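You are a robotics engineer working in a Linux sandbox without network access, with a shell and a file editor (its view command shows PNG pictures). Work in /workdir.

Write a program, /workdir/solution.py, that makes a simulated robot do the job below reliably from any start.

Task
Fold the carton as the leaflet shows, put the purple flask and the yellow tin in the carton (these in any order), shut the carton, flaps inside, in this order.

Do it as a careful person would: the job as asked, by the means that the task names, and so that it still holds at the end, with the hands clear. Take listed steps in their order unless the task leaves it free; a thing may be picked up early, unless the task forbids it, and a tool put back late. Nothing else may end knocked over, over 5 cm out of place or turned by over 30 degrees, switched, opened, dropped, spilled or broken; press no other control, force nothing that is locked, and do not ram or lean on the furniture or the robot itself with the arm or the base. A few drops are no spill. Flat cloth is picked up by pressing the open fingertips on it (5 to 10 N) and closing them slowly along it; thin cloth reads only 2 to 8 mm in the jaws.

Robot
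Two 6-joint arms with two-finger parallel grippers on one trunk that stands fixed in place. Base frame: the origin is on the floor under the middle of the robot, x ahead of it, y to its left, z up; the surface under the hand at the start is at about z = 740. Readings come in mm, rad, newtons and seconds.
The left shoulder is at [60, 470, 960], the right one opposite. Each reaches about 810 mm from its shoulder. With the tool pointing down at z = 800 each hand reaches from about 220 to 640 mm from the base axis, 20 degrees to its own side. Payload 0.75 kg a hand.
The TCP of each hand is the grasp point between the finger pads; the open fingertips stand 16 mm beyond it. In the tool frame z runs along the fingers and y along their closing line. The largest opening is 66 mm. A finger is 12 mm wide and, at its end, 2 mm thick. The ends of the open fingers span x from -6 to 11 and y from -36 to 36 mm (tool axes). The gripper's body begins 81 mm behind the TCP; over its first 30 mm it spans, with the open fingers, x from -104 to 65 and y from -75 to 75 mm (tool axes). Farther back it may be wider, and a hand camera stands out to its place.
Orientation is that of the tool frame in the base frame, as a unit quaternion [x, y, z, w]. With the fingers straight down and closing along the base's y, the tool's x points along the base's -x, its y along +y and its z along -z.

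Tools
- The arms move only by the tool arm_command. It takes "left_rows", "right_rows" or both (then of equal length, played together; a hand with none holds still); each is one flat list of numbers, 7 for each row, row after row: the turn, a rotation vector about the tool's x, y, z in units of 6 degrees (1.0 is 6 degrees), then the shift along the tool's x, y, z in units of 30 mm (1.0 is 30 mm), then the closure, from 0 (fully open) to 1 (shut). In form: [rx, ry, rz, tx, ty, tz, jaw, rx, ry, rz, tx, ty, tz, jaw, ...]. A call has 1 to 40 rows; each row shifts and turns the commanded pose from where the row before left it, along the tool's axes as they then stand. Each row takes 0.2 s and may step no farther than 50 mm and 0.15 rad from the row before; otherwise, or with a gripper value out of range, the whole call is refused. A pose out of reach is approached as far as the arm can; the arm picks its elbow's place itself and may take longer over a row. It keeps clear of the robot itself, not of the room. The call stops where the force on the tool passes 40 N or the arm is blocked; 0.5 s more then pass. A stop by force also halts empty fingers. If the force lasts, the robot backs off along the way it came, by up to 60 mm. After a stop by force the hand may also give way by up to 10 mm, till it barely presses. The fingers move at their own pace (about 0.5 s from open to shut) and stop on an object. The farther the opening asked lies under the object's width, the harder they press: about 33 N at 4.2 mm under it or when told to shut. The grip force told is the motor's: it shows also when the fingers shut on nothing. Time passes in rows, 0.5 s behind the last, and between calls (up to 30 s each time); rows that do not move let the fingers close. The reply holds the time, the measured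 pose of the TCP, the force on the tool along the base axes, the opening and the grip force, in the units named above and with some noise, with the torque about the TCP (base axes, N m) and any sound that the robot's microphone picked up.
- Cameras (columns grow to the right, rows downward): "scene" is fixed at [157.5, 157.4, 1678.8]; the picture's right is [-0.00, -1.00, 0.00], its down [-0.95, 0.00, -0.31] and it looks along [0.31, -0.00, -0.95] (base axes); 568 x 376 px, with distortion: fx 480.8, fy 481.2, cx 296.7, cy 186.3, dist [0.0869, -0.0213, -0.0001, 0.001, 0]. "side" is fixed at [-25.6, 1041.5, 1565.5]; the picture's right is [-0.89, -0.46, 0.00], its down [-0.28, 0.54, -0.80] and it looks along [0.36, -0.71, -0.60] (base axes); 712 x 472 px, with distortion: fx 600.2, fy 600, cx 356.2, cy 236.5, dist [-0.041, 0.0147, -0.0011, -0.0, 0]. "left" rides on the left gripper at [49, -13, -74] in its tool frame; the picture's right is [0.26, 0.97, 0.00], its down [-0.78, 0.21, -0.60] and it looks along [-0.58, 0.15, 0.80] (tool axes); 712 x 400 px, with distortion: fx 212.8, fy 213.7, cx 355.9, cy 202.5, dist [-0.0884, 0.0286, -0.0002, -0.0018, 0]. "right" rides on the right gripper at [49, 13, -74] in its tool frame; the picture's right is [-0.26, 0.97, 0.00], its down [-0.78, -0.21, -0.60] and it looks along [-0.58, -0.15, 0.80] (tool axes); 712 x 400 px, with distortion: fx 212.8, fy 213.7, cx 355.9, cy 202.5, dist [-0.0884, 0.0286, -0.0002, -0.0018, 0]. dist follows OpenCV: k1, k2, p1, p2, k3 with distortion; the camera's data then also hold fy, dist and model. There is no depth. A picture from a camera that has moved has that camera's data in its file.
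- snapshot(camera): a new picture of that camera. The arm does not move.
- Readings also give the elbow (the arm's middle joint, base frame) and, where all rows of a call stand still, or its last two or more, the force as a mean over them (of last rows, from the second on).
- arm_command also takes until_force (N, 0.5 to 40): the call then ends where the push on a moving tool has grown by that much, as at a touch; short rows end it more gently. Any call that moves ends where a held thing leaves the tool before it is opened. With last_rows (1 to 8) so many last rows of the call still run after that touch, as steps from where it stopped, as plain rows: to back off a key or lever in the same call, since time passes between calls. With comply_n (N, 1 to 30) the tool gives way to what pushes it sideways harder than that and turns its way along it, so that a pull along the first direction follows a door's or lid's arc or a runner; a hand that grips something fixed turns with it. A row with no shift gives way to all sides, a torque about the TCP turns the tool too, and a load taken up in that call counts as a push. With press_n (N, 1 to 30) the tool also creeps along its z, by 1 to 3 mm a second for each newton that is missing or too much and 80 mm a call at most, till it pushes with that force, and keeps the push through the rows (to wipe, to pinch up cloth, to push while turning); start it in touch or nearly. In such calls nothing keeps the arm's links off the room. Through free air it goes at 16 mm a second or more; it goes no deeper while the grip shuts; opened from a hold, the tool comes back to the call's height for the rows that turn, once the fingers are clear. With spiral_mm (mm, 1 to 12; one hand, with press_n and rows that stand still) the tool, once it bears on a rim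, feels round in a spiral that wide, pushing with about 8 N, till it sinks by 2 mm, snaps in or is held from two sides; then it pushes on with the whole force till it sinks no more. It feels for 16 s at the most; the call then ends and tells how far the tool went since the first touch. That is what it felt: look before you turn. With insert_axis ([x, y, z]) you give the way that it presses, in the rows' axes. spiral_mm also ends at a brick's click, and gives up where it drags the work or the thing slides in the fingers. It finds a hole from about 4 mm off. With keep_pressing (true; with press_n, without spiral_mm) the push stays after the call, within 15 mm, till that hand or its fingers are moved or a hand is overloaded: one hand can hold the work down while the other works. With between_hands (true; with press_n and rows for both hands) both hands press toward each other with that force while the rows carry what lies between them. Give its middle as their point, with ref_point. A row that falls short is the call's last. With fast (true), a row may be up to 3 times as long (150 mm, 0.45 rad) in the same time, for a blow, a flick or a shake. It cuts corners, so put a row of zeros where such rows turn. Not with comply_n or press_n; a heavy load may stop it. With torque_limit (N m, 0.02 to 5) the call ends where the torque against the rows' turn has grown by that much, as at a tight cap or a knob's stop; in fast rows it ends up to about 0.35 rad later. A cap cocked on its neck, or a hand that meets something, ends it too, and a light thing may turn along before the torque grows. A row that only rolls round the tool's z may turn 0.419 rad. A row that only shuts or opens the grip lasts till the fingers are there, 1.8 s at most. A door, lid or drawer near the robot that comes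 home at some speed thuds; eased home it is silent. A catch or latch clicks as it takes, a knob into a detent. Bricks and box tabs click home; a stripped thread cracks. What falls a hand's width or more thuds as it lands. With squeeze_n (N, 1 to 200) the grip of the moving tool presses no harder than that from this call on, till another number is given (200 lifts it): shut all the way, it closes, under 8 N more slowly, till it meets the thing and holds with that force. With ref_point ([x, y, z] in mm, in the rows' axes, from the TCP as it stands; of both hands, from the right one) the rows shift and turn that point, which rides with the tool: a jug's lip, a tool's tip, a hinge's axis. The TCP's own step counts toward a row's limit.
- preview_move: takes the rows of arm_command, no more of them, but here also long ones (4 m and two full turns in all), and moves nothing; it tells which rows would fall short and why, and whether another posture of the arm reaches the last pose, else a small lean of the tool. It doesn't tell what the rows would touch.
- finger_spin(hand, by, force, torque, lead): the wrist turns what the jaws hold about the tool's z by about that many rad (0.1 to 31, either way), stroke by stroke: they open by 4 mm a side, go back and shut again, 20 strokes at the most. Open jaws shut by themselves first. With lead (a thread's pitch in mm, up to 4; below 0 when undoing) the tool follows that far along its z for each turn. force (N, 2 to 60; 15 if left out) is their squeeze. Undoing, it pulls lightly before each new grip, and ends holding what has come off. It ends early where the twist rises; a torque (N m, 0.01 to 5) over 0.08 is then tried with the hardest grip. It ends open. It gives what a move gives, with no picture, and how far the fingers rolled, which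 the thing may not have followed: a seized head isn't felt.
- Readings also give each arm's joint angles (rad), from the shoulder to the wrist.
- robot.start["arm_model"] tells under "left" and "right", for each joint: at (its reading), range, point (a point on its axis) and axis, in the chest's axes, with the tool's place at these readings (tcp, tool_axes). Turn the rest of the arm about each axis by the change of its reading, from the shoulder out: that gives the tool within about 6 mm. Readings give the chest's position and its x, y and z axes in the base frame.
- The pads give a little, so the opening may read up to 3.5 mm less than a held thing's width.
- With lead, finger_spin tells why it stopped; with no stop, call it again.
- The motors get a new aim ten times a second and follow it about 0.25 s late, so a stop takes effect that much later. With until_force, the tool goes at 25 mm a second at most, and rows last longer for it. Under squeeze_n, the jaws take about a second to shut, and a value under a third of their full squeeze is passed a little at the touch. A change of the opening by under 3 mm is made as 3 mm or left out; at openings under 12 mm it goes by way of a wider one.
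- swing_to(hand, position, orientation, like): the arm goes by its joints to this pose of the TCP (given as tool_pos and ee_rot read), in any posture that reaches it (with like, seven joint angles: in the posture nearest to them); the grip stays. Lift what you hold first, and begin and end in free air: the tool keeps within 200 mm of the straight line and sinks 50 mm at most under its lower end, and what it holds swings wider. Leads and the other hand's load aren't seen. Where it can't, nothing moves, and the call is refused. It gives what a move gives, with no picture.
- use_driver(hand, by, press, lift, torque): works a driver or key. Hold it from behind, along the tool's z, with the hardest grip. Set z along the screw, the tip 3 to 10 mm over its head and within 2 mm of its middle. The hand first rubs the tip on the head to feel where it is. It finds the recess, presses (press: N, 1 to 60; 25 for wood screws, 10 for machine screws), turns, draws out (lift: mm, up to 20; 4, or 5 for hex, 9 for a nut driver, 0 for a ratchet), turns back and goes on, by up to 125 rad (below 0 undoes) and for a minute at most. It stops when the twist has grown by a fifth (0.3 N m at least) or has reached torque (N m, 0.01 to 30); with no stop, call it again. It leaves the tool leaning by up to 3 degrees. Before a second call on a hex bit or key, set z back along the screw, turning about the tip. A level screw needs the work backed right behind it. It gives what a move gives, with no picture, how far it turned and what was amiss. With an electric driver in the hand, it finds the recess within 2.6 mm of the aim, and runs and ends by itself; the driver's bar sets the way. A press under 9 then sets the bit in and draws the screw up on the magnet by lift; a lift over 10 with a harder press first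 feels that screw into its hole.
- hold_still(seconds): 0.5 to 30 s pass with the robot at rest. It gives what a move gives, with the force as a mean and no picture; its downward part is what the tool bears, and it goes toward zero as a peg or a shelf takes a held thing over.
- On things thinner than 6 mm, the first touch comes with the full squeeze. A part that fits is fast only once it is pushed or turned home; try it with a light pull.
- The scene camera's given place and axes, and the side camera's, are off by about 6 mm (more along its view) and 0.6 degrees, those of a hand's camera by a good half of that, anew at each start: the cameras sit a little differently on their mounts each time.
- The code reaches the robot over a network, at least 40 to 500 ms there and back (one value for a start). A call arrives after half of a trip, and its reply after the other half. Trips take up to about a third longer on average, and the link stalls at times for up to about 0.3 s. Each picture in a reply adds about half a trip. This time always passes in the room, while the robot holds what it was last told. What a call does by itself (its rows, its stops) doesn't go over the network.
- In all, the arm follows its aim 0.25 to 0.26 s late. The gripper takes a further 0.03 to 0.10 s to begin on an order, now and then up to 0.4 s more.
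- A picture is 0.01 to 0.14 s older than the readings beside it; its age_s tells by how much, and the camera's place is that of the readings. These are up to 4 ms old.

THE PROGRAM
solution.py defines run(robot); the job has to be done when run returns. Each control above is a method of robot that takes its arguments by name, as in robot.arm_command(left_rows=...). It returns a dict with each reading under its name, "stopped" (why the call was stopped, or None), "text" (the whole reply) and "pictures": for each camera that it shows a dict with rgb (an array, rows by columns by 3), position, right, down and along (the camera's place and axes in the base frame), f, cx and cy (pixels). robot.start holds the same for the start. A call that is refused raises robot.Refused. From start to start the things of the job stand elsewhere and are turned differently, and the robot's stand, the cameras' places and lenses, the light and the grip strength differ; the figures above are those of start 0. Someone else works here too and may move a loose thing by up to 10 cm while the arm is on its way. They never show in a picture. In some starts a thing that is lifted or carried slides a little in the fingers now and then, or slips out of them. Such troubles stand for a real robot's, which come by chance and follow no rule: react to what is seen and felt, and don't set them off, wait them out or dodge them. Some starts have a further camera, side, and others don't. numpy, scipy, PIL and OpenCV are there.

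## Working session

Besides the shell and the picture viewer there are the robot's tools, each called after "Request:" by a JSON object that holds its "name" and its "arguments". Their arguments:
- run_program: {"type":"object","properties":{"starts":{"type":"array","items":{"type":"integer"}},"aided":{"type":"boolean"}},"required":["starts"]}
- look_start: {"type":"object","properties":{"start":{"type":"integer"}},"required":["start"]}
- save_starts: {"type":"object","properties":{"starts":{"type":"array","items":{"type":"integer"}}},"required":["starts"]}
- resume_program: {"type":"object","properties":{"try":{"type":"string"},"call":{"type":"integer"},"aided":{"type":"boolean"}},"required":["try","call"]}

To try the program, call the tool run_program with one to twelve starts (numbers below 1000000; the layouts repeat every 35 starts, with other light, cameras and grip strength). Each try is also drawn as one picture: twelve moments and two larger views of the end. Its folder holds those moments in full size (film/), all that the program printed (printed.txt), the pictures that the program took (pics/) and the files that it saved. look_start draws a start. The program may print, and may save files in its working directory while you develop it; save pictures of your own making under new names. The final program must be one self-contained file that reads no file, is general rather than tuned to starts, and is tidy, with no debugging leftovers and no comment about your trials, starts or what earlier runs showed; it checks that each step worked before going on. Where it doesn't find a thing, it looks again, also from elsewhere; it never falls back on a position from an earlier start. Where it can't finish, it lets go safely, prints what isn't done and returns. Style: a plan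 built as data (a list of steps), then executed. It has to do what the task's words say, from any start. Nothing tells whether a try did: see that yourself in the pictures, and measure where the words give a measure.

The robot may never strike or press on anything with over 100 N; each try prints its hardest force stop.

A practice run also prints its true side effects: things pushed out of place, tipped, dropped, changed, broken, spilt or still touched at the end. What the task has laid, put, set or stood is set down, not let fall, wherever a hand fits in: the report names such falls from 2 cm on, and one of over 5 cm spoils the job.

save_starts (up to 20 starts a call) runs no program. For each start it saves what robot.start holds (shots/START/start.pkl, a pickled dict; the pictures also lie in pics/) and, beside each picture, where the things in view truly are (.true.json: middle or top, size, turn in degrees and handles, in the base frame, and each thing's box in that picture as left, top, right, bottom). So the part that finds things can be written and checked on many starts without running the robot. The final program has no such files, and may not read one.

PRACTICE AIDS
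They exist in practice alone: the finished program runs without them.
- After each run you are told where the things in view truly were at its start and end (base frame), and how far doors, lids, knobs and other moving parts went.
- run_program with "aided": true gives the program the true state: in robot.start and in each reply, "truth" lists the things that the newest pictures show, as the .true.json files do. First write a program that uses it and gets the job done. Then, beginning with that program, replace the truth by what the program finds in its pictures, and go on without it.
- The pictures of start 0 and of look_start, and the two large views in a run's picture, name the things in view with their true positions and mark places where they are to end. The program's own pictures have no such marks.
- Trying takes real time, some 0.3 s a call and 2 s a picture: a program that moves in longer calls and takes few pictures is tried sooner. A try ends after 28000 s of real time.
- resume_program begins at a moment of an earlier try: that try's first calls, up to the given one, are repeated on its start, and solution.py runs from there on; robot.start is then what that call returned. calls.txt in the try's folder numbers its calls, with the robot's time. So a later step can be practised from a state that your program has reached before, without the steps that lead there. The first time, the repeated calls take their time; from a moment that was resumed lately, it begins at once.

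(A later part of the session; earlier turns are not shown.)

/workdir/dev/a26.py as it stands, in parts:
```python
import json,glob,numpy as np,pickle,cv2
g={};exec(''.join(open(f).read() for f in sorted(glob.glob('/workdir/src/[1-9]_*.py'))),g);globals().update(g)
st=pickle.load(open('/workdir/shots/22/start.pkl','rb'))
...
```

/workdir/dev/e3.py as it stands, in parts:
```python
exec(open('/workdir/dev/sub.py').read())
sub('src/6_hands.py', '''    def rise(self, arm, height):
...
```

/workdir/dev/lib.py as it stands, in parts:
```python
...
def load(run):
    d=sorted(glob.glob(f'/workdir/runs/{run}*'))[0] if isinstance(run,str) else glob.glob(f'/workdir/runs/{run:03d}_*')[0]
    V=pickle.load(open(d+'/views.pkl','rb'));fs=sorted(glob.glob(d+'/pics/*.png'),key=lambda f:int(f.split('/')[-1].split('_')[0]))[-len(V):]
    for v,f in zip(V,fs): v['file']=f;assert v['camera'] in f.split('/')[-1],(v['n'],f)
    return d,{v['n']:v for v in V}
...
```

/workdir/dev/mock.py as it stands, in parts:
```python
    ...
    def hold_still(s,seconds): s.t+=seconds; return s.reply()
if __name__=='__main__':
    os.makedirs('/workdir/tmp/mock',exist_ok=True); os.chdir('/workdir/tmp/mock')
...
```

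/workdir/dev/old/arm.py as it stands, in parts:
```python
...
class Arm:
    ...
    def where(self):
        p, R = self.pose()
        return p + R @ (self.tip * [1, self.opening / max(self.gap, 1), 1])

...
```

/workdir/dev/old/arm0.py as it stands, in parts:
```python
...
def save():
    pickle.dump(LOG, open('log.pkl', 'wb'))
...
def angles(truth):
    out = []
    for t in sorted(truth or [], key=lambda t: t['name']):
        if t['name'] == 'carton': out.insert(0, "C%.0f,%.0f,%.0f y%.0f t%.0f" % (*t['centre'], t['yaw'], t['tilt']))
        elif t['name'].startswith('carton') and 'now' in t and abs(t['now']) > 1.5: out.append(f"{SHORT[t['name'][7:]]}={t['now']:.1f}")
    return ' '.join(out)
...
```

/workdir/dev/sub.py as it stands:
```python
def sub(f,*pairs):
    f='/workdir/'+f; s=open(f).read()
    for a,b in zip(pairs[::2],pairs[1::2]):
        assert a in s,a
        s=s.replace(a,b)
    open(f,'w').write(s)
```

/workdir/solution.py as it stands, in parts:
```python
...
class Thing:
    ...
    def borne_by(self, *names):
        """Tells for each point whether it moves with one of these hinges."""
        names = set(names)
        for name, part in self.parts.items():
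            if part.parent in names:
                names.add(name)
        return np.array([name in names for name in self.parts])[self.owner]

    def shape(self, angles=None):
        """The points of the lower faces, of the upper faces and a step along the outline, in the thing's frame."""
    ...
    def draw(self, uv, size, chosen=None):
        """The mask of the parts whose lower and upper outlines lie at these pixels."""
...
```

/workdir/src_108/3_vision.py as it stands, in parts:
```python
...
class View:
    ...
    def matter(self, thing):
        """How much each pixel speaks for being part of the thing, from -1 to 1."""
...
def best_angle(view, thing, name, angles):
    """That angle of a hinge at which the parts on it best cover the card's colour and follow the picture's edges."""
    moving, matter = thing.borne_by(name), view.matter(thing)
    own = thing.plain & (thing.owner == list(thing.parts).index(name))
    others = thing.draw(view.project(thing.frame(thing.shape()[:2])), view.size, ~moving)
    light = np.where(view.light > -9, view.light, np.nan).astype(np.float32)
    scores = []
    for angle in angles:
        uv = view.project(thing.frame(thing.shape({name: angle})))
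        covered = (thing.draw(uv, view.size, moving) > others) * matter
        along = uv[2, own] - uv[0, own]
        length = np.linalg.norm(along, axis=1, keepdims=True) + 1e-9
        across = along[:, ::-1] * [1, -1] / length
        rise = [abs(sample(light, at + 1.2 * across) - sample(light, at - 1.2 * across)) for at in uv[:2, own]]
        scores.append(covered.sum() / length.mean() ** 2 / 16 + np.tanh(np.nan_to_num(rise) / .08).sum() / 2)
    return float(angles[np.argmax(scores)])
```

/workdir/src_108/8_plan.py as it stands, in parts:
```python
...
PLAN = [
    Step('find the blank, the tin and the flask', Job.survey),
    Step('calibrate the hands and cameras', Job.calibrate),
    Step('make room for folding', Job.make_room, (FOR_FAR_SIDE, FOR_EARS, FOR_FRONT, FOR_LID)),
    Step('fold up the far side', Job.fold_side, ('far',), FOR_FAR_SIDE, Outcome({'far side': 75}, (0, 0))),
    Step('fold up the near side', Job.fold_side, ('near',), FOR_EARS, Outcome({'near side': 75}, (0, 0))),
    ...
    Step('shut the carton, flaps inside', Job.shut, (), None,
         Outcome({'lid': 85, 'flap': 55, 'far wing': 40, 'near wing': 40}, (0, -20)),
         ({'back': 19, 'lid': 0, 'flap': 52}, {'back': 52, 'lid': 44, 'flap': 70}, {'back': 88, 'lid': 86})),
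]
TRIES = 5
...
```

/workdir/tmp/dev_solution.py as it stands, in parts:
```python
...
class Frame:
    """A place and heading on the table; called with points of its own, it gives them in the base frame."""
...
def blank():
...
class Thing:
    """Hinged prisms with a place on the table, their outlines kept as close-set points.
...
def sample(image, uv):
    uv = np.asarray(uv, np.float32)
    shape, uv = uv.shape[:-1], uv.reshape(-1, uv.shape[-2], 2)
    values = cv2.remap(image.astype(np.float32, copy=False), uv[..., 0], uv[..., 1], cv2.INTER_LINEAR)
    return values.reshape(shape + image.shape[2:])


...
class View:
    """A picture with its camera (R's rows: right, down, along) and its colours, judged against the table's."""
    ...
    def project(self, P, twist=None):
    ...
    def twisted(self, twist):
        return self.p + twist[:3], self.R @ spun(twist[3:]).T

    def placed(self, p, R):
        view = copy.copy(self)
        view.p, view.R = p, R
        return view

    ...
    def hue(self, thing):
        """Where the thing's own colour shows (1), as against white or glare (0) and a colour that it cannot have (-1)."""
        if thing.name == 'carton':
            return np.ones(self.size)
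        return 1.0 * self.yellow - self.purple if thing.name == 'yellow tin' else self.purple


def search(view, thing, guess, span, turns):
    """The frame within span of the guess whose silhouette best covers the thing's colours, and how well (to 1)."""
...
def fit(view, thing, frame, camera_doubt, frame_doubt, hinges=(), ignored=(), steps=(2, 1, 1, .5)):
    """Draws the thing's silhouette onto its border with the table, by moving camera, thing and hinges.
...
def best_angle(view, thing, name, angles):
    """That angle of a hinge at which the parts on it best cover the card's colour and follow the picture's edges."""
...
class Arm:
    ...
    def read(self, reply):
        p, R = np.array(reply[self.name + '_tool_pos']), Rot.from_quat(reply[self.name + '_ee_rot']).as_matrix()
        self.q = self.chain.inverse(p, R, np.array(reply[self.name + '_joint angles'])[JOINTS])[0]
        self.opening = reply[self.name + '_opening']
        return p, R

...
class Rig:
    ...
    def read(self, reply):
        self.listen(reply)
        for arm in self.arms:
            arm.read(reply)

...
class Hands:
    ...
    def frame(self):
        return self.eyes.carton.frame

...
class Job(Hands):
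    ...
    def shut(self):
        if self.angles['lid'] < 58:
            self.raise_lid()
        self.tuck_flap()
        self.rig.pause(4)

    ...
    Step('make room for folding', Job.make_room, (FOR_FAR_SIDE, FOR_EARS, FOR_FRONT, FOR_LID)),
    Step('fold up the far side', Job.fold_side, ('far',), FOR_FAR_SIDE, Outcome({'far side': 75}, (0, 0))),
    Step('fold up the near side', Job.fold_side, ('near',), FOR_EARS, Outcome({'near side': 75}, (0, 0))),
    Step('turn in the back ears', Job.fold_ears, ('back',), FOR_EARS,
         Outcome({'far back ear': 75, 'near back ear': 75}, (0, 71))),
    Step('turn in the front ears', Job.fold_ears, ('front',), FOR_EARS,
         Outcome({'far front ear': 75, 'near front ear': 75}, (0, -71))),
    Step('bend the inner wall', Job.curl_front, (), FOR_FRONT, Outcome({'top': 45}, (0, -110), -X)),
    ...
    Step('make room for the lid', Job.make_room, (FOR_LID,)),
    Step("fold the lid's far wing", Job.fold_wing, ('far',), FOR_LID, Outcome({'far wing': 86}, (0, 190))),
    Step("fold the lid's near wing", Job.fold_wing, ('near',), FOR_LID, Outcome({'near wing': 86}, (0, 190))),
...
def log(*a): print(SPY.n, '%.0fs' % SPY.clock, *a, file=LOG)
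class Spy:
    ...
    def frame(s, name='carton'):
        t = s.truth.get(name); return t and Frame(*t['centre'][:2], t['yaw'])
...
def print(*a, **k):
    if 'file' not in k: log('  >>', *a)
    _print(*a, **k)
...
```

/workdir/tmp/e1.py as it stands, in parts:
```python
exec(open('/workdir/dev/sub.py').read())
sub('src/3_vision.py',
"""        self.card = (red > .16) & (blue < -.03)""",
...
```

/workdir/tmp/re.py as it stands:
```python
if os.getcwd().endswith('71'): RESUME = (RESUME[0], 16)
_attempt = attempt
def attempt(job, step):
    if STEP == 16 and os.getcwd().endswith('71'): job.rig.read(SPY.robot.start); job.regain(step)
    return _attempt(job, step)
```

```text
truly, at the start (base frame, mm): carton middle [411.0, 164.0, 741.0], turned -5.0 degrees; purple flask middle [562.0, 269.0, 753.0], turned 121.0 degrees; carton inside top [411.0, 165.0, 743.0], turned -5.0 degrees; yellow tin middle [579.0, -31.0, 753.0], turned 1.0 degrees; carton inner wall middle [398.0, 27.0, 741.0], turned to 0.0 degrees (shut 90.0, open 0.0); carton left lid wing middle [338.0, 355.0, 741.0], turned to 0.0 degrees (shut 90.0, open 0.0); carton lid middle [428.0, 344.0, 741.0], turned to 0.0 degrees (shut 90.0, open 0.0); carton wall top middle [400.0, 48.0, 741.0], turned to 0.0 degrees (shut 90.0, open 0.0); carton lid flap middle [436.0, 427.0, 741.0], turned to 0.0 degrees (shut 90.0, open 0.0); carton front wall middle [402.0, 71.0, 741.0], turned to -0.0 degrees (shut 90.0, open 0.0); battery cell middle [400.0, -172.0, 752.0], turned -90.0 degrees; carton left front ear middle [302.0, 79.0, 741.0], turned to 0.0 degrees (shut 90.0, open 0.0); large gear middle [275.0, -165.0, 752.0], turned 90.0 degrees; carton left back ear middle [320.0, 265.0, 741.0], turned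 to 0.0 degrees (shut 90.0, open 0.0); carton back wall middle [420.0, 256.0, 741.0], turned to -0.0 degrees (shut 90.0, open 0.0); carton right lid wing middle [519.0, 338.0, 741.0], turned to 0.0 degrees (shut 90.0, open 0.0)
truly, at the end (base frame, mm): carton middle [355.0, -16.0, 741.0], turned -2.0 degrees; purple flask middle [386.0, -11.0, 756.0], turned -2.0 degrees; carton inside top [355.0, -14.0, 743.0], turned -2.0 degrees; yellow tin middle [328.0, 14.0, 756.0], turned 75.0 degrees; speed knob middle [275.0, -475.0, 750.0], turned 90.0 degrees; turntable base middle [439.0, -395.0, 764.0], turned -90.0 degrees; brass pinion middle [275.0, -310.0, 750.0], turned 90.0 degrees; turntable platter middle [440.0, -630.0, 756.0], turned 90.0 degrees; orange roller middle [372.0, -240.0, 755.0], turned 180.0 degrees; blue gear middle [275.0, -245.0, 750.0], turned 90.0 degrees; orange roller middle [426.0, -240.0, 755.0], turned 0.0 degrees; orange roller middle [484.0, -240.0, 755.0], turned 180.0 degrees; battery cell middle [400.0, -172.0, 752.0], turned -90.0 degrees; parts board middle [455.0, -200.0, 743.0], turned -90.0 degrees; large gear middle [275.0, -165.0, 752.0], turned 90.0 degrees; orange roller middle [540.0, -240.0, 755.0], turned 180.0 degrees
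truly, parts that move: carton inner wall turns from 90 (shut) to 0 (open) degrees: 0 at the start, -1.1 to 98.3 on the way, 93.9 at the end; carton left lid wing turns from 90 (shut) to 0 (open) degrees: 0 at the start, 0 to 163.6 on the way, 95.4 at the end; carton lid turns from 90 (shut) to 0 (open) degrees: 0 at the start, -0.2 to 94.6 on the way, 94.6 at the end; carton wall top turns from 90 (shut) to 0 (open) degrees: 0 at the start, -0.1 to 108.2 on the way, 85 at the end; carton lid flap turns from 90 (shut) to 0 (open) degrees: 0 at the start, 0 to 113.1 on the way, 85.1 at the end; carton front wall turns from 90 (shut) to 0 (open) degrees: -0 at the start, -0.2 to 90.9 on the way, 89.2 at the end; carton left front ear turns from 90 (shut) to 0 (open) degrees: 0 at the start, -25.9 to 153.5 on the way, 89.5 at the end; carton left back ear turns from 90 (shut) to 0 (open) degrees: 0 at the start, -25.8 to 150.6 on the way, 93.8 at the end
Trouble with "bend the inner wall": the left camera does not show the carton
Trouble with "fold the lid's near wing": the edge of the near wing does not come up
The carton is folded, filled and shut.

start 33: the program ran to its end; ended at 1117 s after 365 calls; force stops 0; side effects: none; picture: runs/108_start33/film.png
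truly, at the start (base frame, mm): carton middle [403.0, 87.0, 741.0], turned 9.0 degrees; purple flask middle [544.0, 239.0, 753.0], turned -63.0 degrees; carton inside top [403.0, 89.0, 743.0], turned 9.0 degrees; yellow tin middle [564.0, 83.0, 753.0], turned 44.0 degrees; carton lid middle [376.0, 266.0, 741.0], turned to 0.0 degrees (shut 90.0, open 0.0); carton right lid wing middle [465.0, 282.0, 741.0], turned to 0.0 degrees (shut 90.0, open 0.0); carton lid flap middle [363.0, 349.0, 741.0], turned to 0.0 degrees (shut 90.0, open 0.0); carton back wall middle [389.0, 179.0, 741.0], turned to -0.0 degrees (shut 90.0, open 0.0); carton right back ear middle [488.0, 194.0, 741.0], turned to 0.0 degrees (shut 90.0, open 0.0); carton left lid wing middle [285.0, 255.0, 741.0], turned to 0.0 degrees (shut 90.0, open 0.0); carton left back ear middle [290.0, 163.0, 741.0], turned to 0.0 degrees (shut 90.0, open 0.0); carton left front ear middle [318.0, -21.0, 741.0], turned to 0.0 degrees (shut 90.0, open 0.0); large gear middle [275.0, -165.0, 752.0], turned 90.0 degrees; carton right side middle [503.0, 102.0, 741.0], turned to 0.0 degrees (shut 90.0, open 0.0); battery cell middle [400.0, -172.0, 752.0], turned -90.0 degrees; carton left side middle [303.0, 72.0, 741.0], turned to 0.0 degrees (shut 90.0, open 0.0)
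truly, at the end (base frame, mm): carton middle [363.0, -18.0, 741.0], turned 0.0 degrees; purple flask middle [392.0, -15.0, 756.0], turned -3.0 degrees; carton inside top [363.0, -16.0, 743.0], turned 0.0 degrees; yellow tin middle [334.0, 16.0, 756.0], turned -3.0 degrees; speed knob middle [275.0, -475.0, 750.0], turned 90.0 degrees; turntable base middle [439.0, -395.0, 764.0], turned -90.0 degrees; brass pinion middle [275.0, -310.0, 750.0], turned 90.0 degrees; turntable platter middle [440.0, -630.0, 756.0], turned 90.0 degrees; orange roller middle [372.0, -240.0, 755.0], turned -180.0 degrees; blue gear middle [275.0, -245.0, 750.0], turned 90.0 degrees; orange roller middle [426.0, -240.0, 755.0], turned 0.0 degrees; orange roller middle [484.0, -240.0, 755.0], turned -180.0 degrees; parts board middle [455.0, -200.0, 743.0], turned -90.0 degrees; battery cell middle [400.0, -172.0, 752.0], turned -90.0 degrees; orange roller middle [540.0, -240.0, 755.0], turned -180.0 degrees; large gear middle [275.0, -165.0, 752.0], turned 90.0 degrees
truly, parts that move: carton lid turns from 90 (shut) to 0 (open) degrees: 0 at the start, -0.2 to 94.5 on the way, 94.5 at the end; carton right lid wing turns from 90 (shut) to 0 (open) degrees: 0 at the start, 0 to 172 on the way, 100.8 at the end; carton lid flap turns from 90 (shut) to 0 (open) degrees: 0 at the start, 0 to 108.2 on the way, 85.2 at the end; carton back wall turns from 90 (shut) to 0 (open) degrees: -0 at the start, -0.5 to 90.7 on the way, 88.2 at the end; carton right back ear turns from 90 (shut) to 0 (open) degrees: 0 at the start, -18.1 to 151.2 on the way, 89.3 at the end; carton left lid wing turns from 90 (shut) to 0 (open) degrees: 0 at the start, 0 to 163.5 on the way, 95.3 at the end; carton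 left back ear turns from 90 (shut) to 0 (open) degrees: 0 at the start, -14.8 to 154.1 on the way, 89.4 at the end; carton left front ear turns from 90 (shut) to 0 (open) degrees: 0 at the start, -14.8 to 150.8 on the way, 89.5 at the end
The carton is folded, filled and shut.

start 34: the program ran to its end; ended at 1148 s after 362 calls; force stops 0; side effects: none; picture: runs/108_start34/film.png
truly, at the start (base frame, mm): carton middle [377.0, 87.0, 741.0], turned -19.0 degrees; purple flask middle [541.0, 92.0, 753.0], turned 169.0 degrees; carton inside top [378.0, 88.0, 743.0], turned -19.0 degrees; yellow tin middle [549.0, -72.0, 753.0], turned 18.0 degrees; turntable platter middle [440.0, -680.0, 756.0], turned 90.0 degrees; snow drawer middle [500.0, -905.0, 766.0], turned -90.0 degrees; carton left side middle [282.0, 120.0, 741.0], turned to 0.0 degrees (shut 90.0, open 0.0); carton left back ear middle [313.0, 207.0, 741.0], turned to 0.0 degrees (shut 90.0, open 0.0); snow screen middle [322.0, -905.0, 751.0], turned -90.0 degrees; carton back wall middle [408.0, 175.0, 741.0], turned to -0.0 degrees (shut 90.0, open 0.0); carton left front ear middle [251.0, 31.0, 741.0], turned to 0.0 degrees (shut 90.0, open 0.0); carton left lid wing middle [352.0, 291.0, 741.0], turned to 0.0 degrees (shut 90.0, open 0.0); carton front wall middle [346.0, -1.0, 741.0], turned to -0.0 degrees (shut 90.0, open 0.0); carton lid middle [437.0, 258.0, 741.0], turned to 0.0 degrees (shut 90.0, open 0.0); carton wall top middle [339.0, -22.0, 741.0], turned to 0.0 degrees (shut 90.0, open 0.0); carton right side middle [472.0, 53.0, 741.0], turned to 0.0 degrees (shut 90.0, open 0.0)
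truly, at the end (base frame, mm): carton middle [359.0, -20.0, 741.0], turned 1.0 degrees; purple flask middle [388.0, -20.0, 756.0], turned 169.0 degrees; carton inside top [359.0, -18.0, 743.0], turned 1.0 degrees; yellow tin middle [319.0, 2.0, 756.0], turned 50.0 degrees; speed knob middle [275.0, -525.0, 750.0], turned 90.0 degrees; turntable base middle [439.0, -445.0, 764.0], turned -90.0 degrees; brass pinion middle [275.0, -360.0, 750.0], turned 90.0 degrees; orange roller middle [372.0, -290.0, 755.0], turned 180.0 degrees; blue gear middle [275.0, -295.0, 750.0], turned 90.0 degrees; orange roller middle [426.0, -290.0, 755.0], turned 0.0 degrees; turntable platter middle [440.0, -680.0, 756.0], turned 90.0 degrees; orange roller middle [484.0, -290.0, 755.0], turned 180.0 degrees; battery cell middle [400.0, -222.0, 752.0], turned -90.0 degrees; parts board middle [455.0, -250.0, 743.0], turned -90.0 degrees; large gear middle [275.0, -215.0, 752.0], turned 90.0 degrees; orange roller middle [540.0, -290.0, 755.0], turned 180.0 degrees
truly, parts that move: carton left side turns from 90 (shut) to 0 (open) degrees: 0 at the start, 0 to 141.5 on the way, 89.3 at the end; carton left back ear turns from 90 (shut) to 0 (open) degrees: 0 at the start, -15.5 to 154 on the way, 91 at the end; carton back wall turns from 90 (shut) to 0 (open) degrees: -0 at the start, -0.5 to 90.7 on the way, 87.6 at the end; carton left front ear turns from 90 (shut) to 0 (open) degrees: 0 at the start, -15.6 to 156.1 on the way, 89.5 at the end; carton left lid wing turns from 90 (shut) to 0 (open) degrees: 0 at the start, 0 to 161.3 on the way, 93.7 at the end; carton front wall turns from 90 (shut) to 0 (open) degrees: -0 at the start, -0.1 to 91.6 on the way, 89.2 at the end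; carton lid turns from 90 (shut) to 0 (open) degrees: 0 at the start, -0.4 to 94.2 on the way, 94.2 at the end; carton wall top turns from 90 (shut) to 0 (open) degrees: 0 at the start, -0.3 to 116.6 on the way, 82.3 at the end
The carton is folded, filled and shut.
```

```bash
cd /workdir; ls runs/108_start58/film; ls runs/108_start58/pics | grep png | tail -42 | tr '\n' ' '; python3 - <<'E'
from PIL import Image,ImageDraw
import glob
S=[44,46,56,57,61,62,30,31,32,33,34]
W,H=474,300
m=Image.new('RGB',(W*3,H*4))
for i,s in enumerate(S):
    f=sorted(glob.glob(f'/workdir/runs/108_start{s}/pics/*.png'))[-1]
    im=Image.open(f).convert('RGB').resize((W,int(W*400/712)));ImageDraw.Draw(im).text((4,4),f'{s} {f[-14:]}',fill=(255,0,0))
    m.paste(im,(i%3*W,i//3*H))
m.save('/workdir/tmp/s.png')
E
```

```text
00_0s.png
01_47s.png
02_115s.png
03_180s.png
04_325s.png
05_521s.png
06_697s.png
07_822s.png
08_1076s.png
09_1241s.png
10_1406s.png
11_1444s.png
317_left.png 320_right.png 322_left.png 333_left.png 339_left.png 343_right.png 345_left.png 353_left.png 357_right.png 359_scene.png 361_right.png 366_right.png 369_right.png 371_scene.png 373_left.png 378_right.png 381_right.png 391_right.png 401_right.png 406_scene.png 407_scene.png 409_right.png 411_right.png 421_right.png 426_scene.png 427_scene.png 429_right.png 438_right.png 446_scene.png 447_scene.png 449_left.png 451_right.png 453_left.png 455_right.png 457_side.png 461_scene.png 462_scene.png 464_left.png 466_right.png 468_left.png 470_right.png 472_side.png 
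```

View /workdir/tmp/s.png

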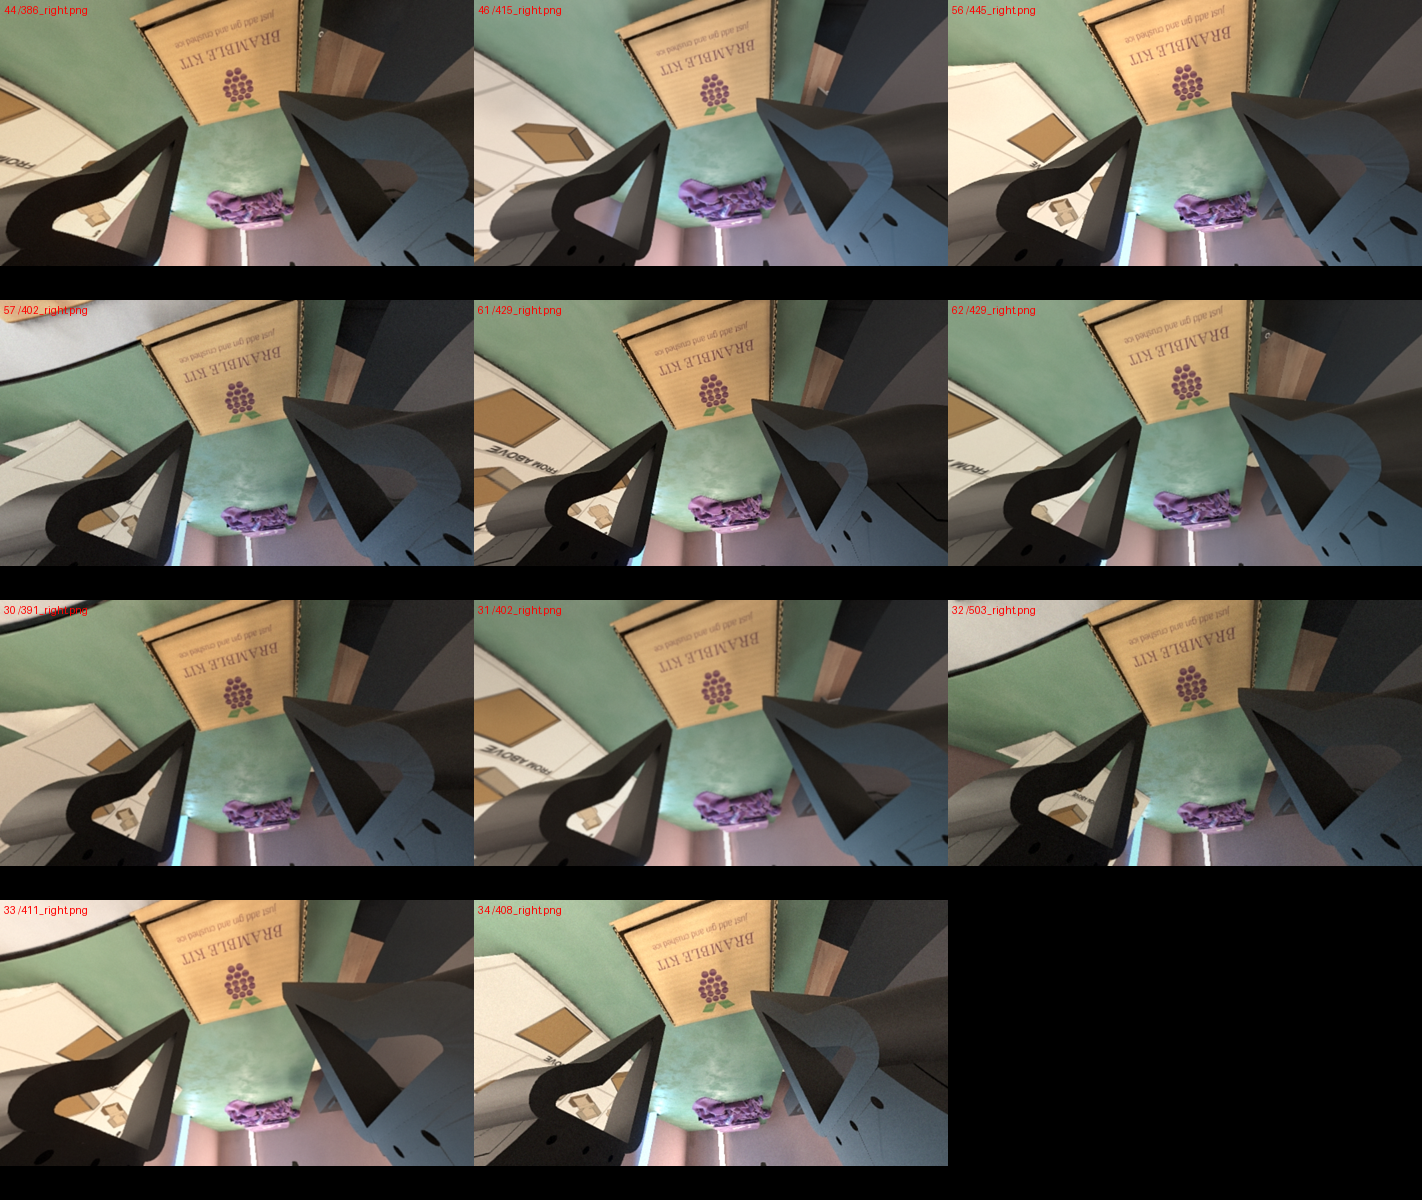

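View /workdir/runs/108_start58/film.png

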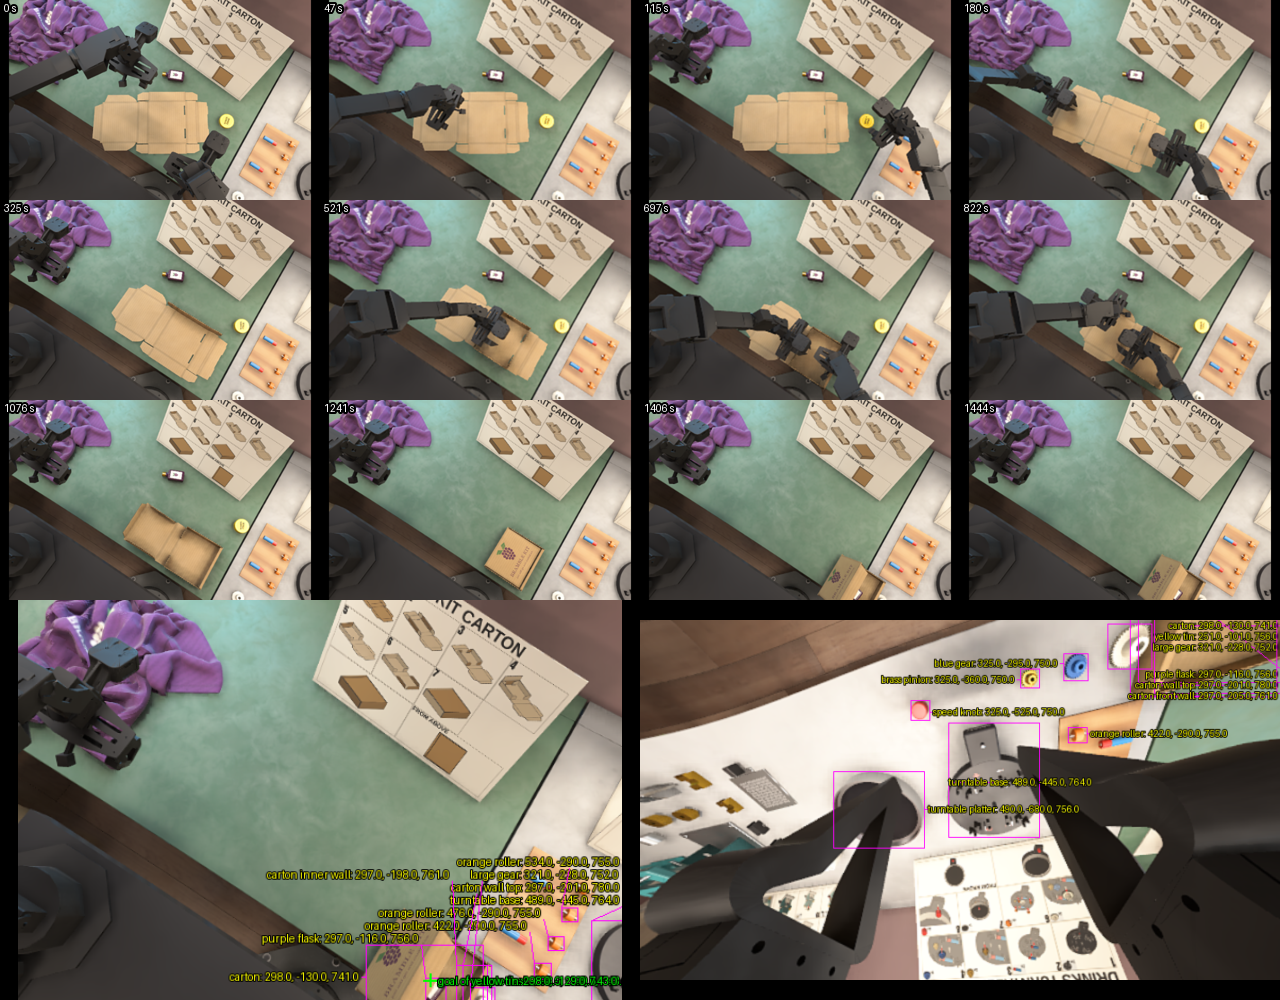

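```bash
cd /workdir; python3 - <<'E'
from PIL import Image,ImageDraw
N=['401_right','407_scene','409_right','411_right','421_right','427_scene']
m=Image.new('RGB',(712*2,400*3))
for i,n in enumerate(N):
    im=Image.open(f'/workdir/runs/108_start58/pics/{n}.png').convert('RGB');ImageDraw.Draw(im).text((4,4),n,fill=(255,0,0))
    m.paste(im,(i%2*712,i//2*400))
m.save('/workdir/tmp/s.png')
E
sed -n '340,395p' runs/108_start58/calls.txt | tr '\n' ';'
```

```text
340 1192.4 s arm_command;341 1192.6 s snapshot;342 1200.1 s arm_command;343 1203.9 s arm_command;344 1206.3 s arm_command;345 1209.2 s arm_command;346 1213.0 s hold_still;347 1221.9 s arm_command;348 1223.1 s arm_command;349 1227.9 s hold_still;350 1231.9 s arm_command;351 1232.2 s snapshot;352 1234.0 s swing_to;353 1235.0 s swing_to;354 1236.6 s arm_command;355 1240.2 s arm_command;356 1240.4 s snapshot;357 1241.0 s snapshot;358 1245.7 s arm_command;359 1245.9 s snapshot;360 1255.8 s arm_command;361 1256.0 s snapshot;362 1263.2 s arm_command;363 1267.1 s arm_command;364 1268.9 s arm_command;365 1271.7 s arm_command;366 1275.4 s hold_still;367 1284.3 s arm_command;368 1285.5 s arm_command;369 1290.3 s hold_still;370 1294.2 s arm_command;371 1294.5 s snapshot;372 1296.7 s swing_to;373 1297.7 s swing_to;374 1299.2 s arm_command;375 1302.8 s arm_command;376 1303.1 s snapshot;377 1303.8 s snapshot;378 1309.9 s arm_command;379 1310.1 s snapshot;380 1313.3 s arm_command;381 1317.4 s arm_command;382 1326.4 s arm_command;383 1327.3 s arm_command;384 1332.1 s hold_still;385 1334.1 s arm_command;386 1335.8 s arm_command;387 1342.9 s arm_command;388 1343.2 s snapshot;389 1350.6 s arm_command;390 1354.4 s arm_command;391 1356.8 s arm_command;392 1357.8 s swing_to;393 1358.8 s swing_to;394 1360.5 s arm_command;395 1367.2 s arm_command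;
```

View /workdir/tmp/s.png

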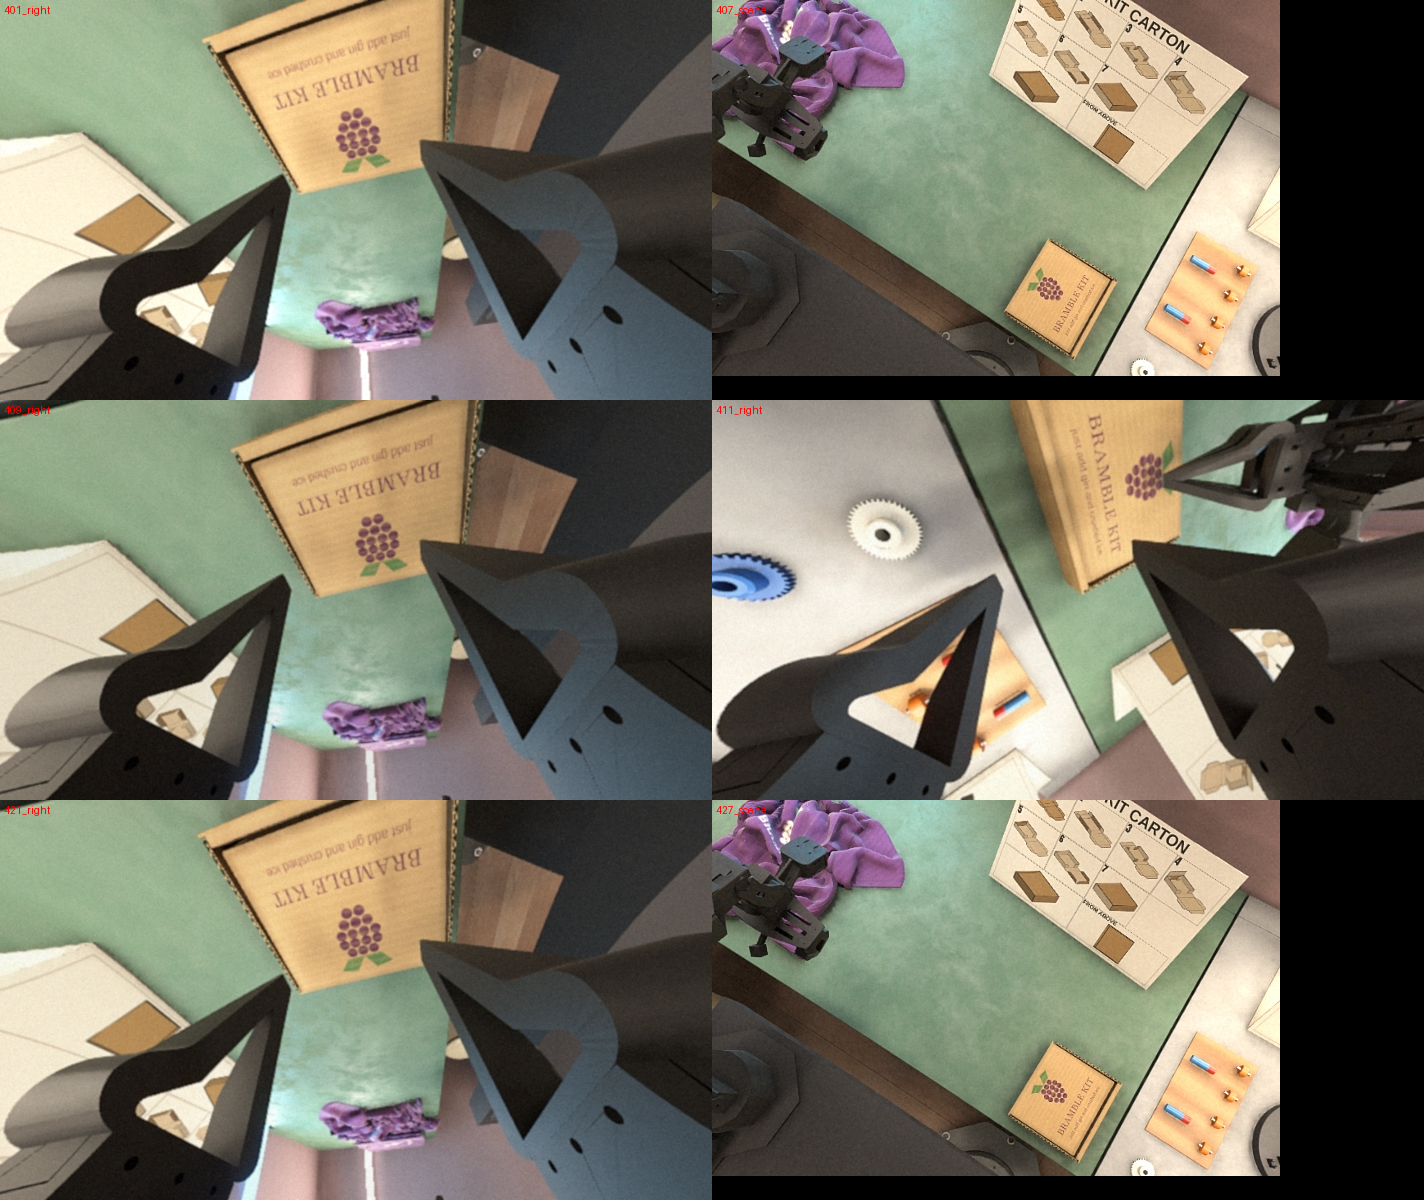

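```bash
cd /workdir; cat > dev/shut.py <<'E'
import json,glob,sys,numpy as np,pickle,cv2
from PIL import Image
g={};exec(''.join(open(f).read() for f in sorted(glob.glob('/workdir/src/[1-9]_*.py'))),g);globals().update(g)
def pic(f):
    j=json.load(open(f));j['rgb']=np.array(Image.open(f[:-4]+'png').convert('RGB'));j.setdefault('f',j.get('fx'));return j
SHUT={'far side':89,'near side':89,'far front ear':89,'near front ear':89,'far back ear':89,'near back ear':89,'front':89,'top':82,'inner':96,'back':88,'lid':92,'flap':88,'far wing':97,'near wing':97}
def shut_view(f):
    v=View(pic(f));c=Thing('carton',blank());c.angles.update(SHUT)
    c.frame=search(v,c,Frame(358,-35),70,range(-8,9,2))[0]
    r=fit(v,c,c.frame,np.diag([12]*3+[.06]*3),np.array([1,1,.5]),steps=(6,4,3,2,1,1,.5));c.frame=r.frame
    return v.placed(*v.twisted(r.twist)),c,r
FS=['runs/108_start58/pics/%d_right.json'%n for n in (401,409,421)]+[sorted(glob.glob(d+'/pics/*.json'))[-1] for d in sorted(glob.glob('runs/108_start*')) +['runs/105_start%d'%s for s in(20,23,24,25,28,29)] if not d.endswith('58')]+[sorted(glob.glob('runs/108_start57/pics/*right.json'))[-2]]
if __name__=='__main__':
  for f in FS:
    v,c,r=shut_view(f);L=np.log(v.rgb)
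    def patch(x0,x1,y0,y1):
        P=c.frame(np.array([(x,y,41) for x in np.linspace(x0,x1,6) for y in np.linspace(y0,y1,25)]));uv=v.project(P);return sample(L,uv),sample(v.card,uv),sample(v.table,uv)
    lid=np.median(patch(-65,65,-55,60)[0],0);out=[]
    for name,box in (('near',(-104,-88,-45,35)),('far',(88,104,-45,35)),('front',(-55,55,-93,-80)),('lid',(-70,-55,-55,60))):
        l,card,table=patch(*box);d=l-lid;hue=np.c_[d[:,0]-d[:,1],d[:,2]-d[:,1],d[:,1]]
        out.append('%s c%.1f t%.1f %s'%(name,card.mean(),table.mean(),np.median(hue[card>.5],0).round(2) if (card>.5).sum()>8 else ''))
    print(f[5:16],f[-14:-11],r.agreed,r.denied,[best_angle(v,c,n,np.arange(0,97 if n=='lid' else 136,1.5)) for n in ('lid','flap','far wing','near wing')],*out,flush=True)
E
python3 dev/shut.py
```

```text
108_start58 401 163 3 [94.5, 90.0, 60.0, 0.0] near c0.6 t0.0 [ 0.02  0.15 -0.68] far c0.0 t1.0  front c0.0 t0.1  lid c0.9 t0.0 [-0.   -0.   -0.06]
108_start58 409 151 14 [45.0, 91.5, 61.5, 0.0] near c0.7 t0.0 [ 0.02  0.14 -0.6 ] far c0.0 t1.0  front c0.0 t0.3  lid c0.9 t0.0 [-0.01 -0.01 -0.05]
108_start58 421 137 2 [93.0, 88.5, 58.5, 1.5] near c0.6 t0.0 [ 0.02  0.15 -0.7 ] far c0.0 t1.0  front c0.0 t0.1  lid c0.9 t0.0 [-0.   -0.01 -0.07]
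108_start30 391 182 1 [93.0, 90.0, 58.5, 69.0] near c0.0 t1.0  far c0.0 t1.0  front c0.0 t0.3  lid c0.9 t0.0 [ 0.    0.02 -0.09]
108_start31 402 141 2 [91.5, 91.5, 63.0, 66.0] near c0.0 t1.0  far c0.0 t1.0  front c0.0 t0.1  lid c0.9 t0.0 [ 0.   -0.01 -0.05]
108_start32 503 119 0 [93.0, 135.0, 61.5, 60.0] near c0.0 t0.9  far c0.0 t1.0  front c0.0 t0.0  lid c0.9 t0.0 [-0.   -0.01 -0.1 ]
108_start33 411 125 1 [93.0, 87.0, 60.0, 66.0] near c0.0 t0.9  far c0.0 t1.0  front c0.0 t0.0  lid c0.8 t0.0 [ 0.01 -0.01 -0.08]
108_start34 408 139 4 [93.0, 88.5, 58.5, 67.5] near c0.0 t1.0  far c0.0 t1.0  front c0.0 t0.1  lid c0.9 t0.0 [-0.01 -0.01 -0.07]
108_start44 386 137 1 [91.5, 88.5, 57.0, 67.5] near c0.2 t0.7 [-0.03  0.13 -0.63] far c0.0 t1.0  front c0.0 t0.0  lid c0.9 t0.0 [-0.01 -0.01 -0.07]
108_start46 415 180 1 [93.0, 93.0, 58.5, 67.5] near c0.0 t1.0  far c0.0 t1.0  front c0.0 t0.2  lid c1.0 t0.0 [ 0.   -0.01 -0.05]
108_start56 445 137 2 [93.0, 84.0, 61.5, 66.0] near c0.0 t0.9  far c0.0 t1.0  front c0.0 t0.0  lid c0.9 t0.0 [-0.01 -0.   -0.07]
108_start57 402 128 1 [93.0, 88.5, 57.0, 67.5] near c0.0 t1.0  far c0.0 t1.0  front c0.0 t0.0  lid c0.9 t0.0 [-0.   -0.01 -0.08]
108_start61 429 172 0 [93.0, 91.5, 58.5, 67.5] near c0.0 t1.0  far c0.0 t1.0  front c0.0 t0.2  lid c0.9 t0.0 [-0.01 -0.01 -0.11]
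108_start62 429 135 2 [93.0, 87.0, 60.0, 66.0] near c0.3 t0.3 [ 0.03  0.13 -0.68] far c0.0 t1.0  front c0.0 t0.0  lid c0.9 t0.0 [-0.01 -0.01 -0.06]
105_start20 440 146 1 [93.0, 88.5, 60.0, 66.0] near c0.2 t0.5 [ 0.01  0.1  -0.78] far c0.0 t1.0  front c0.0 t0.1  lid c0.9 t0.0 [-0.01 -0.04 -0.06]
105_start23 446 129 3 [93.0, 132.0, 60.0, 66.0] near c0.4 t0.2 [-0.02  0.16 -0.5 ] far c0.0 t1.0  front c0.0 t0.0  lid c0.8 t0.0 [-0.01 -0.01 -0.04]
105_start24 386 138 2 [93.0, 88.5, 60.0, 66.0] near c0.0 t1.0  far c0.0 t1.0  front c0.0 t0.0  lid c0.9 t0.0 [-0.   -0.02 -0.06]
105_start25 394 147 1 [88.5, 88.5, 58.5, 66.0] near c0.0 t1.0  far c0.0 t1.0  front c0.0 t0.1  lid c0.9 t0.0 [-0.   -0.01 -0.11]
105_start28 419 144 1 [88.5, 93.0, 58.5, 70.5] near c0.0 t1.0  far c0.0 t1.0  front c0.0 t0.1  lid c0.9 t0.0 [-0.   -0.01 -0.07]
105_start29 398 149 0 [94.5, 88.5, 60.0, 69.0] near c0.0 t1.0  far c0.0 t1.0  front c0.0 t0.1  lid c0.9 t0.0 [-0.01 -0.   -0.07]
108_start57 393 124 2 [93.0, 87.0, 60.0, 64.5] near c0.0 t0.9  far c0.0 t1.0  front c0.0 t0.0  lid c0.9 t0.0 [ 0.   -0.01 -0.1 ]
```

```bash
cd /workdir; cat > dev/e4.py <<'E'
exec(open('/workdir/dev/sub.py').read())
sub('src/3_vision.py', '''    """That angle of a hinge at which the parts on it best cover the card's colour and follow the picture's edges."""
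''', '''    """That angle of a hinge at which the parts on it best cover the card's colour and follow the picture's edges.

    What sticks out of a shut carton is lit like its lid, so a much darker brown there is not card but the room's floor.
    """
''', '''    light = np.where(view.light > -9, view.light, np.nan).astype(np.float32)
''', '''    if thing.angles['lid'] > 80 and others.any():
        matter[(matter > 0) & (view.light < np.median(view.light[others > 0]) - .3)] = -1
    light = np.where(view.light > -9, view.light, np.nan).astype(np.float32)
''')
sub('src/8_plan.py', '''         ({'back': 19, 'lid': 0, 'flap': 52}, {'back': 52, 'lid': 44, 'flap': 70}, {'back': 88, 'lid': 86})),
''', '''         [{'back': back, 'lid': lid, 'flap': flap, 'far wing': 97, 'near wing': 97}
          for back, lid, flap in ((19, 0, 52), (52, 44, 70), (88, 86, 70))]),
''')
E
python3 dev/e4.py; python3 dev/shut.py | cut -c1-60 & cat > dev/apart.py <<'E'
exec(open('dev/shut.py').read().split('if __name__')[0])
for f in ['runs/108_start58/pics/%d_scene.json'%n for n in (406,426,446)]+[sorted(glob.glob('runs/108_start57/pics/*scene.json'))[-2]]:
    v=View(pic(f));c=Thing('carton',blank());c.angles.update(SHUT);c.frame=Frame(355,-30)
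    for wing in (0,97):
        out=[]
        for st in PLAN[-1].states:
            c.angles.update(st);c.angles['near wing']=wing;fr,sc=search(v,c,c.frame,100,range(-12,13,3));out.append('%.2f(%.0f,%.0f)'%(sc,fr.x,fr.y))
        print(f[5:],wing,*out)
E
python3 dev/apart.py; wait
```

```text
108_start58/pics/406_scene.json 0 0.27(356,-15) 0.76(350,-18) 0.77(353,-10)
108_start58/pics/406_scene.json 97 0.34(356,-12) 0.82(351,-14) 0.95(352,-10)
108_start58/pics/426_scene.json 0 0.26(356,-22) 0.77(350,-24) 0.75(366,-19)
108_start58/pics/426_scene.json 97 0.34(356,-22) 0.82(351,-25) 0.95(352,-20)
108_start58/pics/446_scene.json 0 0.12(307,-130) 0.49(298,-120) 0.47(301,-100)
108_start58/pics/446_scene.json 97 0.13(307,-130) 0.50(298,-121) 0.51(300,-100)
108_start57/pics/399_scene.json 0 0.32(349,-130) 0.71(346,-41) 0.74(348,-24)
108_start57/pics/399_scene.json 97 0.33(353,-130) 0.73(346,-41) 0.82(346,-23)
108_start58 401 163 3 [94.5, 90.0, 60.0, 67.5] near c0.6 t0.
108_start58 409 151 14 [93.0, 91.5, 61.5, 63.0] near c0.7 t0
108_start58 421 137 2 [93.0, 88.5, 58.5, 67.5] near c0.6 t0.
108_start30 391 182 1 [93.0, 90.0, 58.5, 69.0] near c0.0 t1.
108_start31 402 141 2 [91.5, 91.5, 63.0, 66.0] near c0.0 t1.
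108_start32 503 119 0 [93.0, 135.0, 61.5, 60.0] near c0.0 t0
108_start33 411 125 1 [93.0, 87.0, 60.0, 66.0] near c0.0 t0.
108_start34 408 139 4 [93.0, 88.5, 58.5, 67.5] near c0.0 t1.
108_start44 386 137 1 [91.5, 88.5, 57.0, 67.5] near c0.2 t0.
108_start46 415 180 1 [93.0, 93.0, 58.5, 67.5] near c0.0 t1.
108_start56 445 137 2 [93.0, 84.0, 61.5, 66.0] near c0.0 t0.
108_start57 402 128 1 [93.0, 88.5, 57.0, 67.5] near c0.0 t1.
108_start61 429 172 0 [93.0, 91.5, 58.5, 67.5] near c0.0 t1.
108_start62 429 135 2 [93.0, 87.0, 60.0, 66.0] near c0.3 t0.
105_start20 440 146 1 [93.0, 88.5, 60.0, 66.0] near c0.2 t0.
105_start23 446 129 3 [93.0, 132.0, 60.0, 66.0] near c0.4 t0
105_start24 386 138 2 [93.0, 88.5, 60.0, 66.0] near c0.0 t1.
105_start25 394 147 1 [88.5, 88.5, 58.5, 66.0] near c0.0 t1.
105_start28 419 144 1 [88.5, 93.0, 58.5, 70.5] near c0.0 t1.
105_start29 398 149 0 [94.5, 88.5, 60.0, 69.0] near c0.0 t1.
108_start57 393 124 2 [93.0, 87.0, 60.0, 64.5] near c0.0 t0.
```

```bash
cd /workdir; cat > dev/neg.py <<'E'
exec(open('dev/shut.py').read().split('if __name__')[0])
for f in (FS[0],FS[3],FS[9]):
    v,c,r=shut_view(f);out=[]
    for name,ang in (('near wing',5),('far wing',5),('flap',10),('lid',60)):
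        c.angles.update(SHUT);p=pic(f)
        mask=c.draw(v.project(c.frame(c.shape({name:ang})[:2])),v.size,c.borne_by(name))>0
        lid=np.median(sample(p['rgb'],v.project(c.frame(np.array([(x,y,41) for x in(-60,-50,50,60) for y in range(-40,50,10)])))),0)
        p['rgb'][mask&(v.light>-1.2)]=lid*.92
        w=View(p).placed(v.p,v.R);out.append((name,best_angle(w,c,name,np.arange(0,97 if name=='lid' else 136,1.5))))
    print(f[5:16],out)
E
python3 dev/neg.py; cat src/[1-9]_*.py > solution.py; python3 -m py_compile solution.py; python3 -m pyflakes solution.py 2>&1 | head -5; awk 'length>125{print FILENAME":"FNR": "length}' solution.py; grep -nE 'open\(|truth|pickle|start [0-9]|debug|TODO' solution.py; rm -rf src_109; cp -r src src_109; diff runs/108_start44/solution.py solution.py
```

```text
108_start58 [('near wing', 3.0), ('far wing', 4.5), ('flap', 88.5), ('lid', 60.0)]
108_start30 [('near wing', 1.5), ('far wing', 3.0), ('flap', 25.5), ('lid', 60.0)]
108_start46 [('near wing', 3.0), ('far wing', 4.5), ('flap', 6.0), ('lid', 60.0)]
python3.13: No module named pyflakes
394c394,397
<     """That angle of a hinge at which the parts on it best cover the card's colour and follow the picture's edges."""
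---
>     """That angle of a hinge at which the parts on it best cover the card's colour and follow the picture's edges.
> 
>     What sticks out of a shut carton is lit like its lid, so a much darker brown there is not card but the room's floor.
>     """
397a401,402
>     if thing.angles['lid'] > 80 and others.any():
>         matter[(matter > 0) & (view.light < np.median(view.light[others > 0]) - .3)] = -1
1696c1701,1702
<          ({'back': 19, 'lid': 0, 'flap': 52}, {'back': 52, 'lid': 44, 'flap': 70}, {'back': 88, 'lid': 86})),
---
>          [{'back': back, 'lid': lid, 'flap': flap, 'far wing': 97, 'near wing': 97}
>           for back, lid, flap in ((19, 0, 52), (52, 44, 70), (88, 86, 70))]),
```

```bash
cd /workdir; sed -i "s/'near wing': 40}, (0, -20))/'near wing': 40}, (0, -35))/" src/8_plan.py; cat src/[1-9]_*.py > solution.py; python3 -m py_compile solution.py; grep -n "(0, -35)" solution.py; rm -rf src_109; cp -r src src_109
```

```text
1700:         Outcome({'lid': 85, 'flap': 55, 'far wing': 40, 'near wing': 40}, (0, -35)),
```

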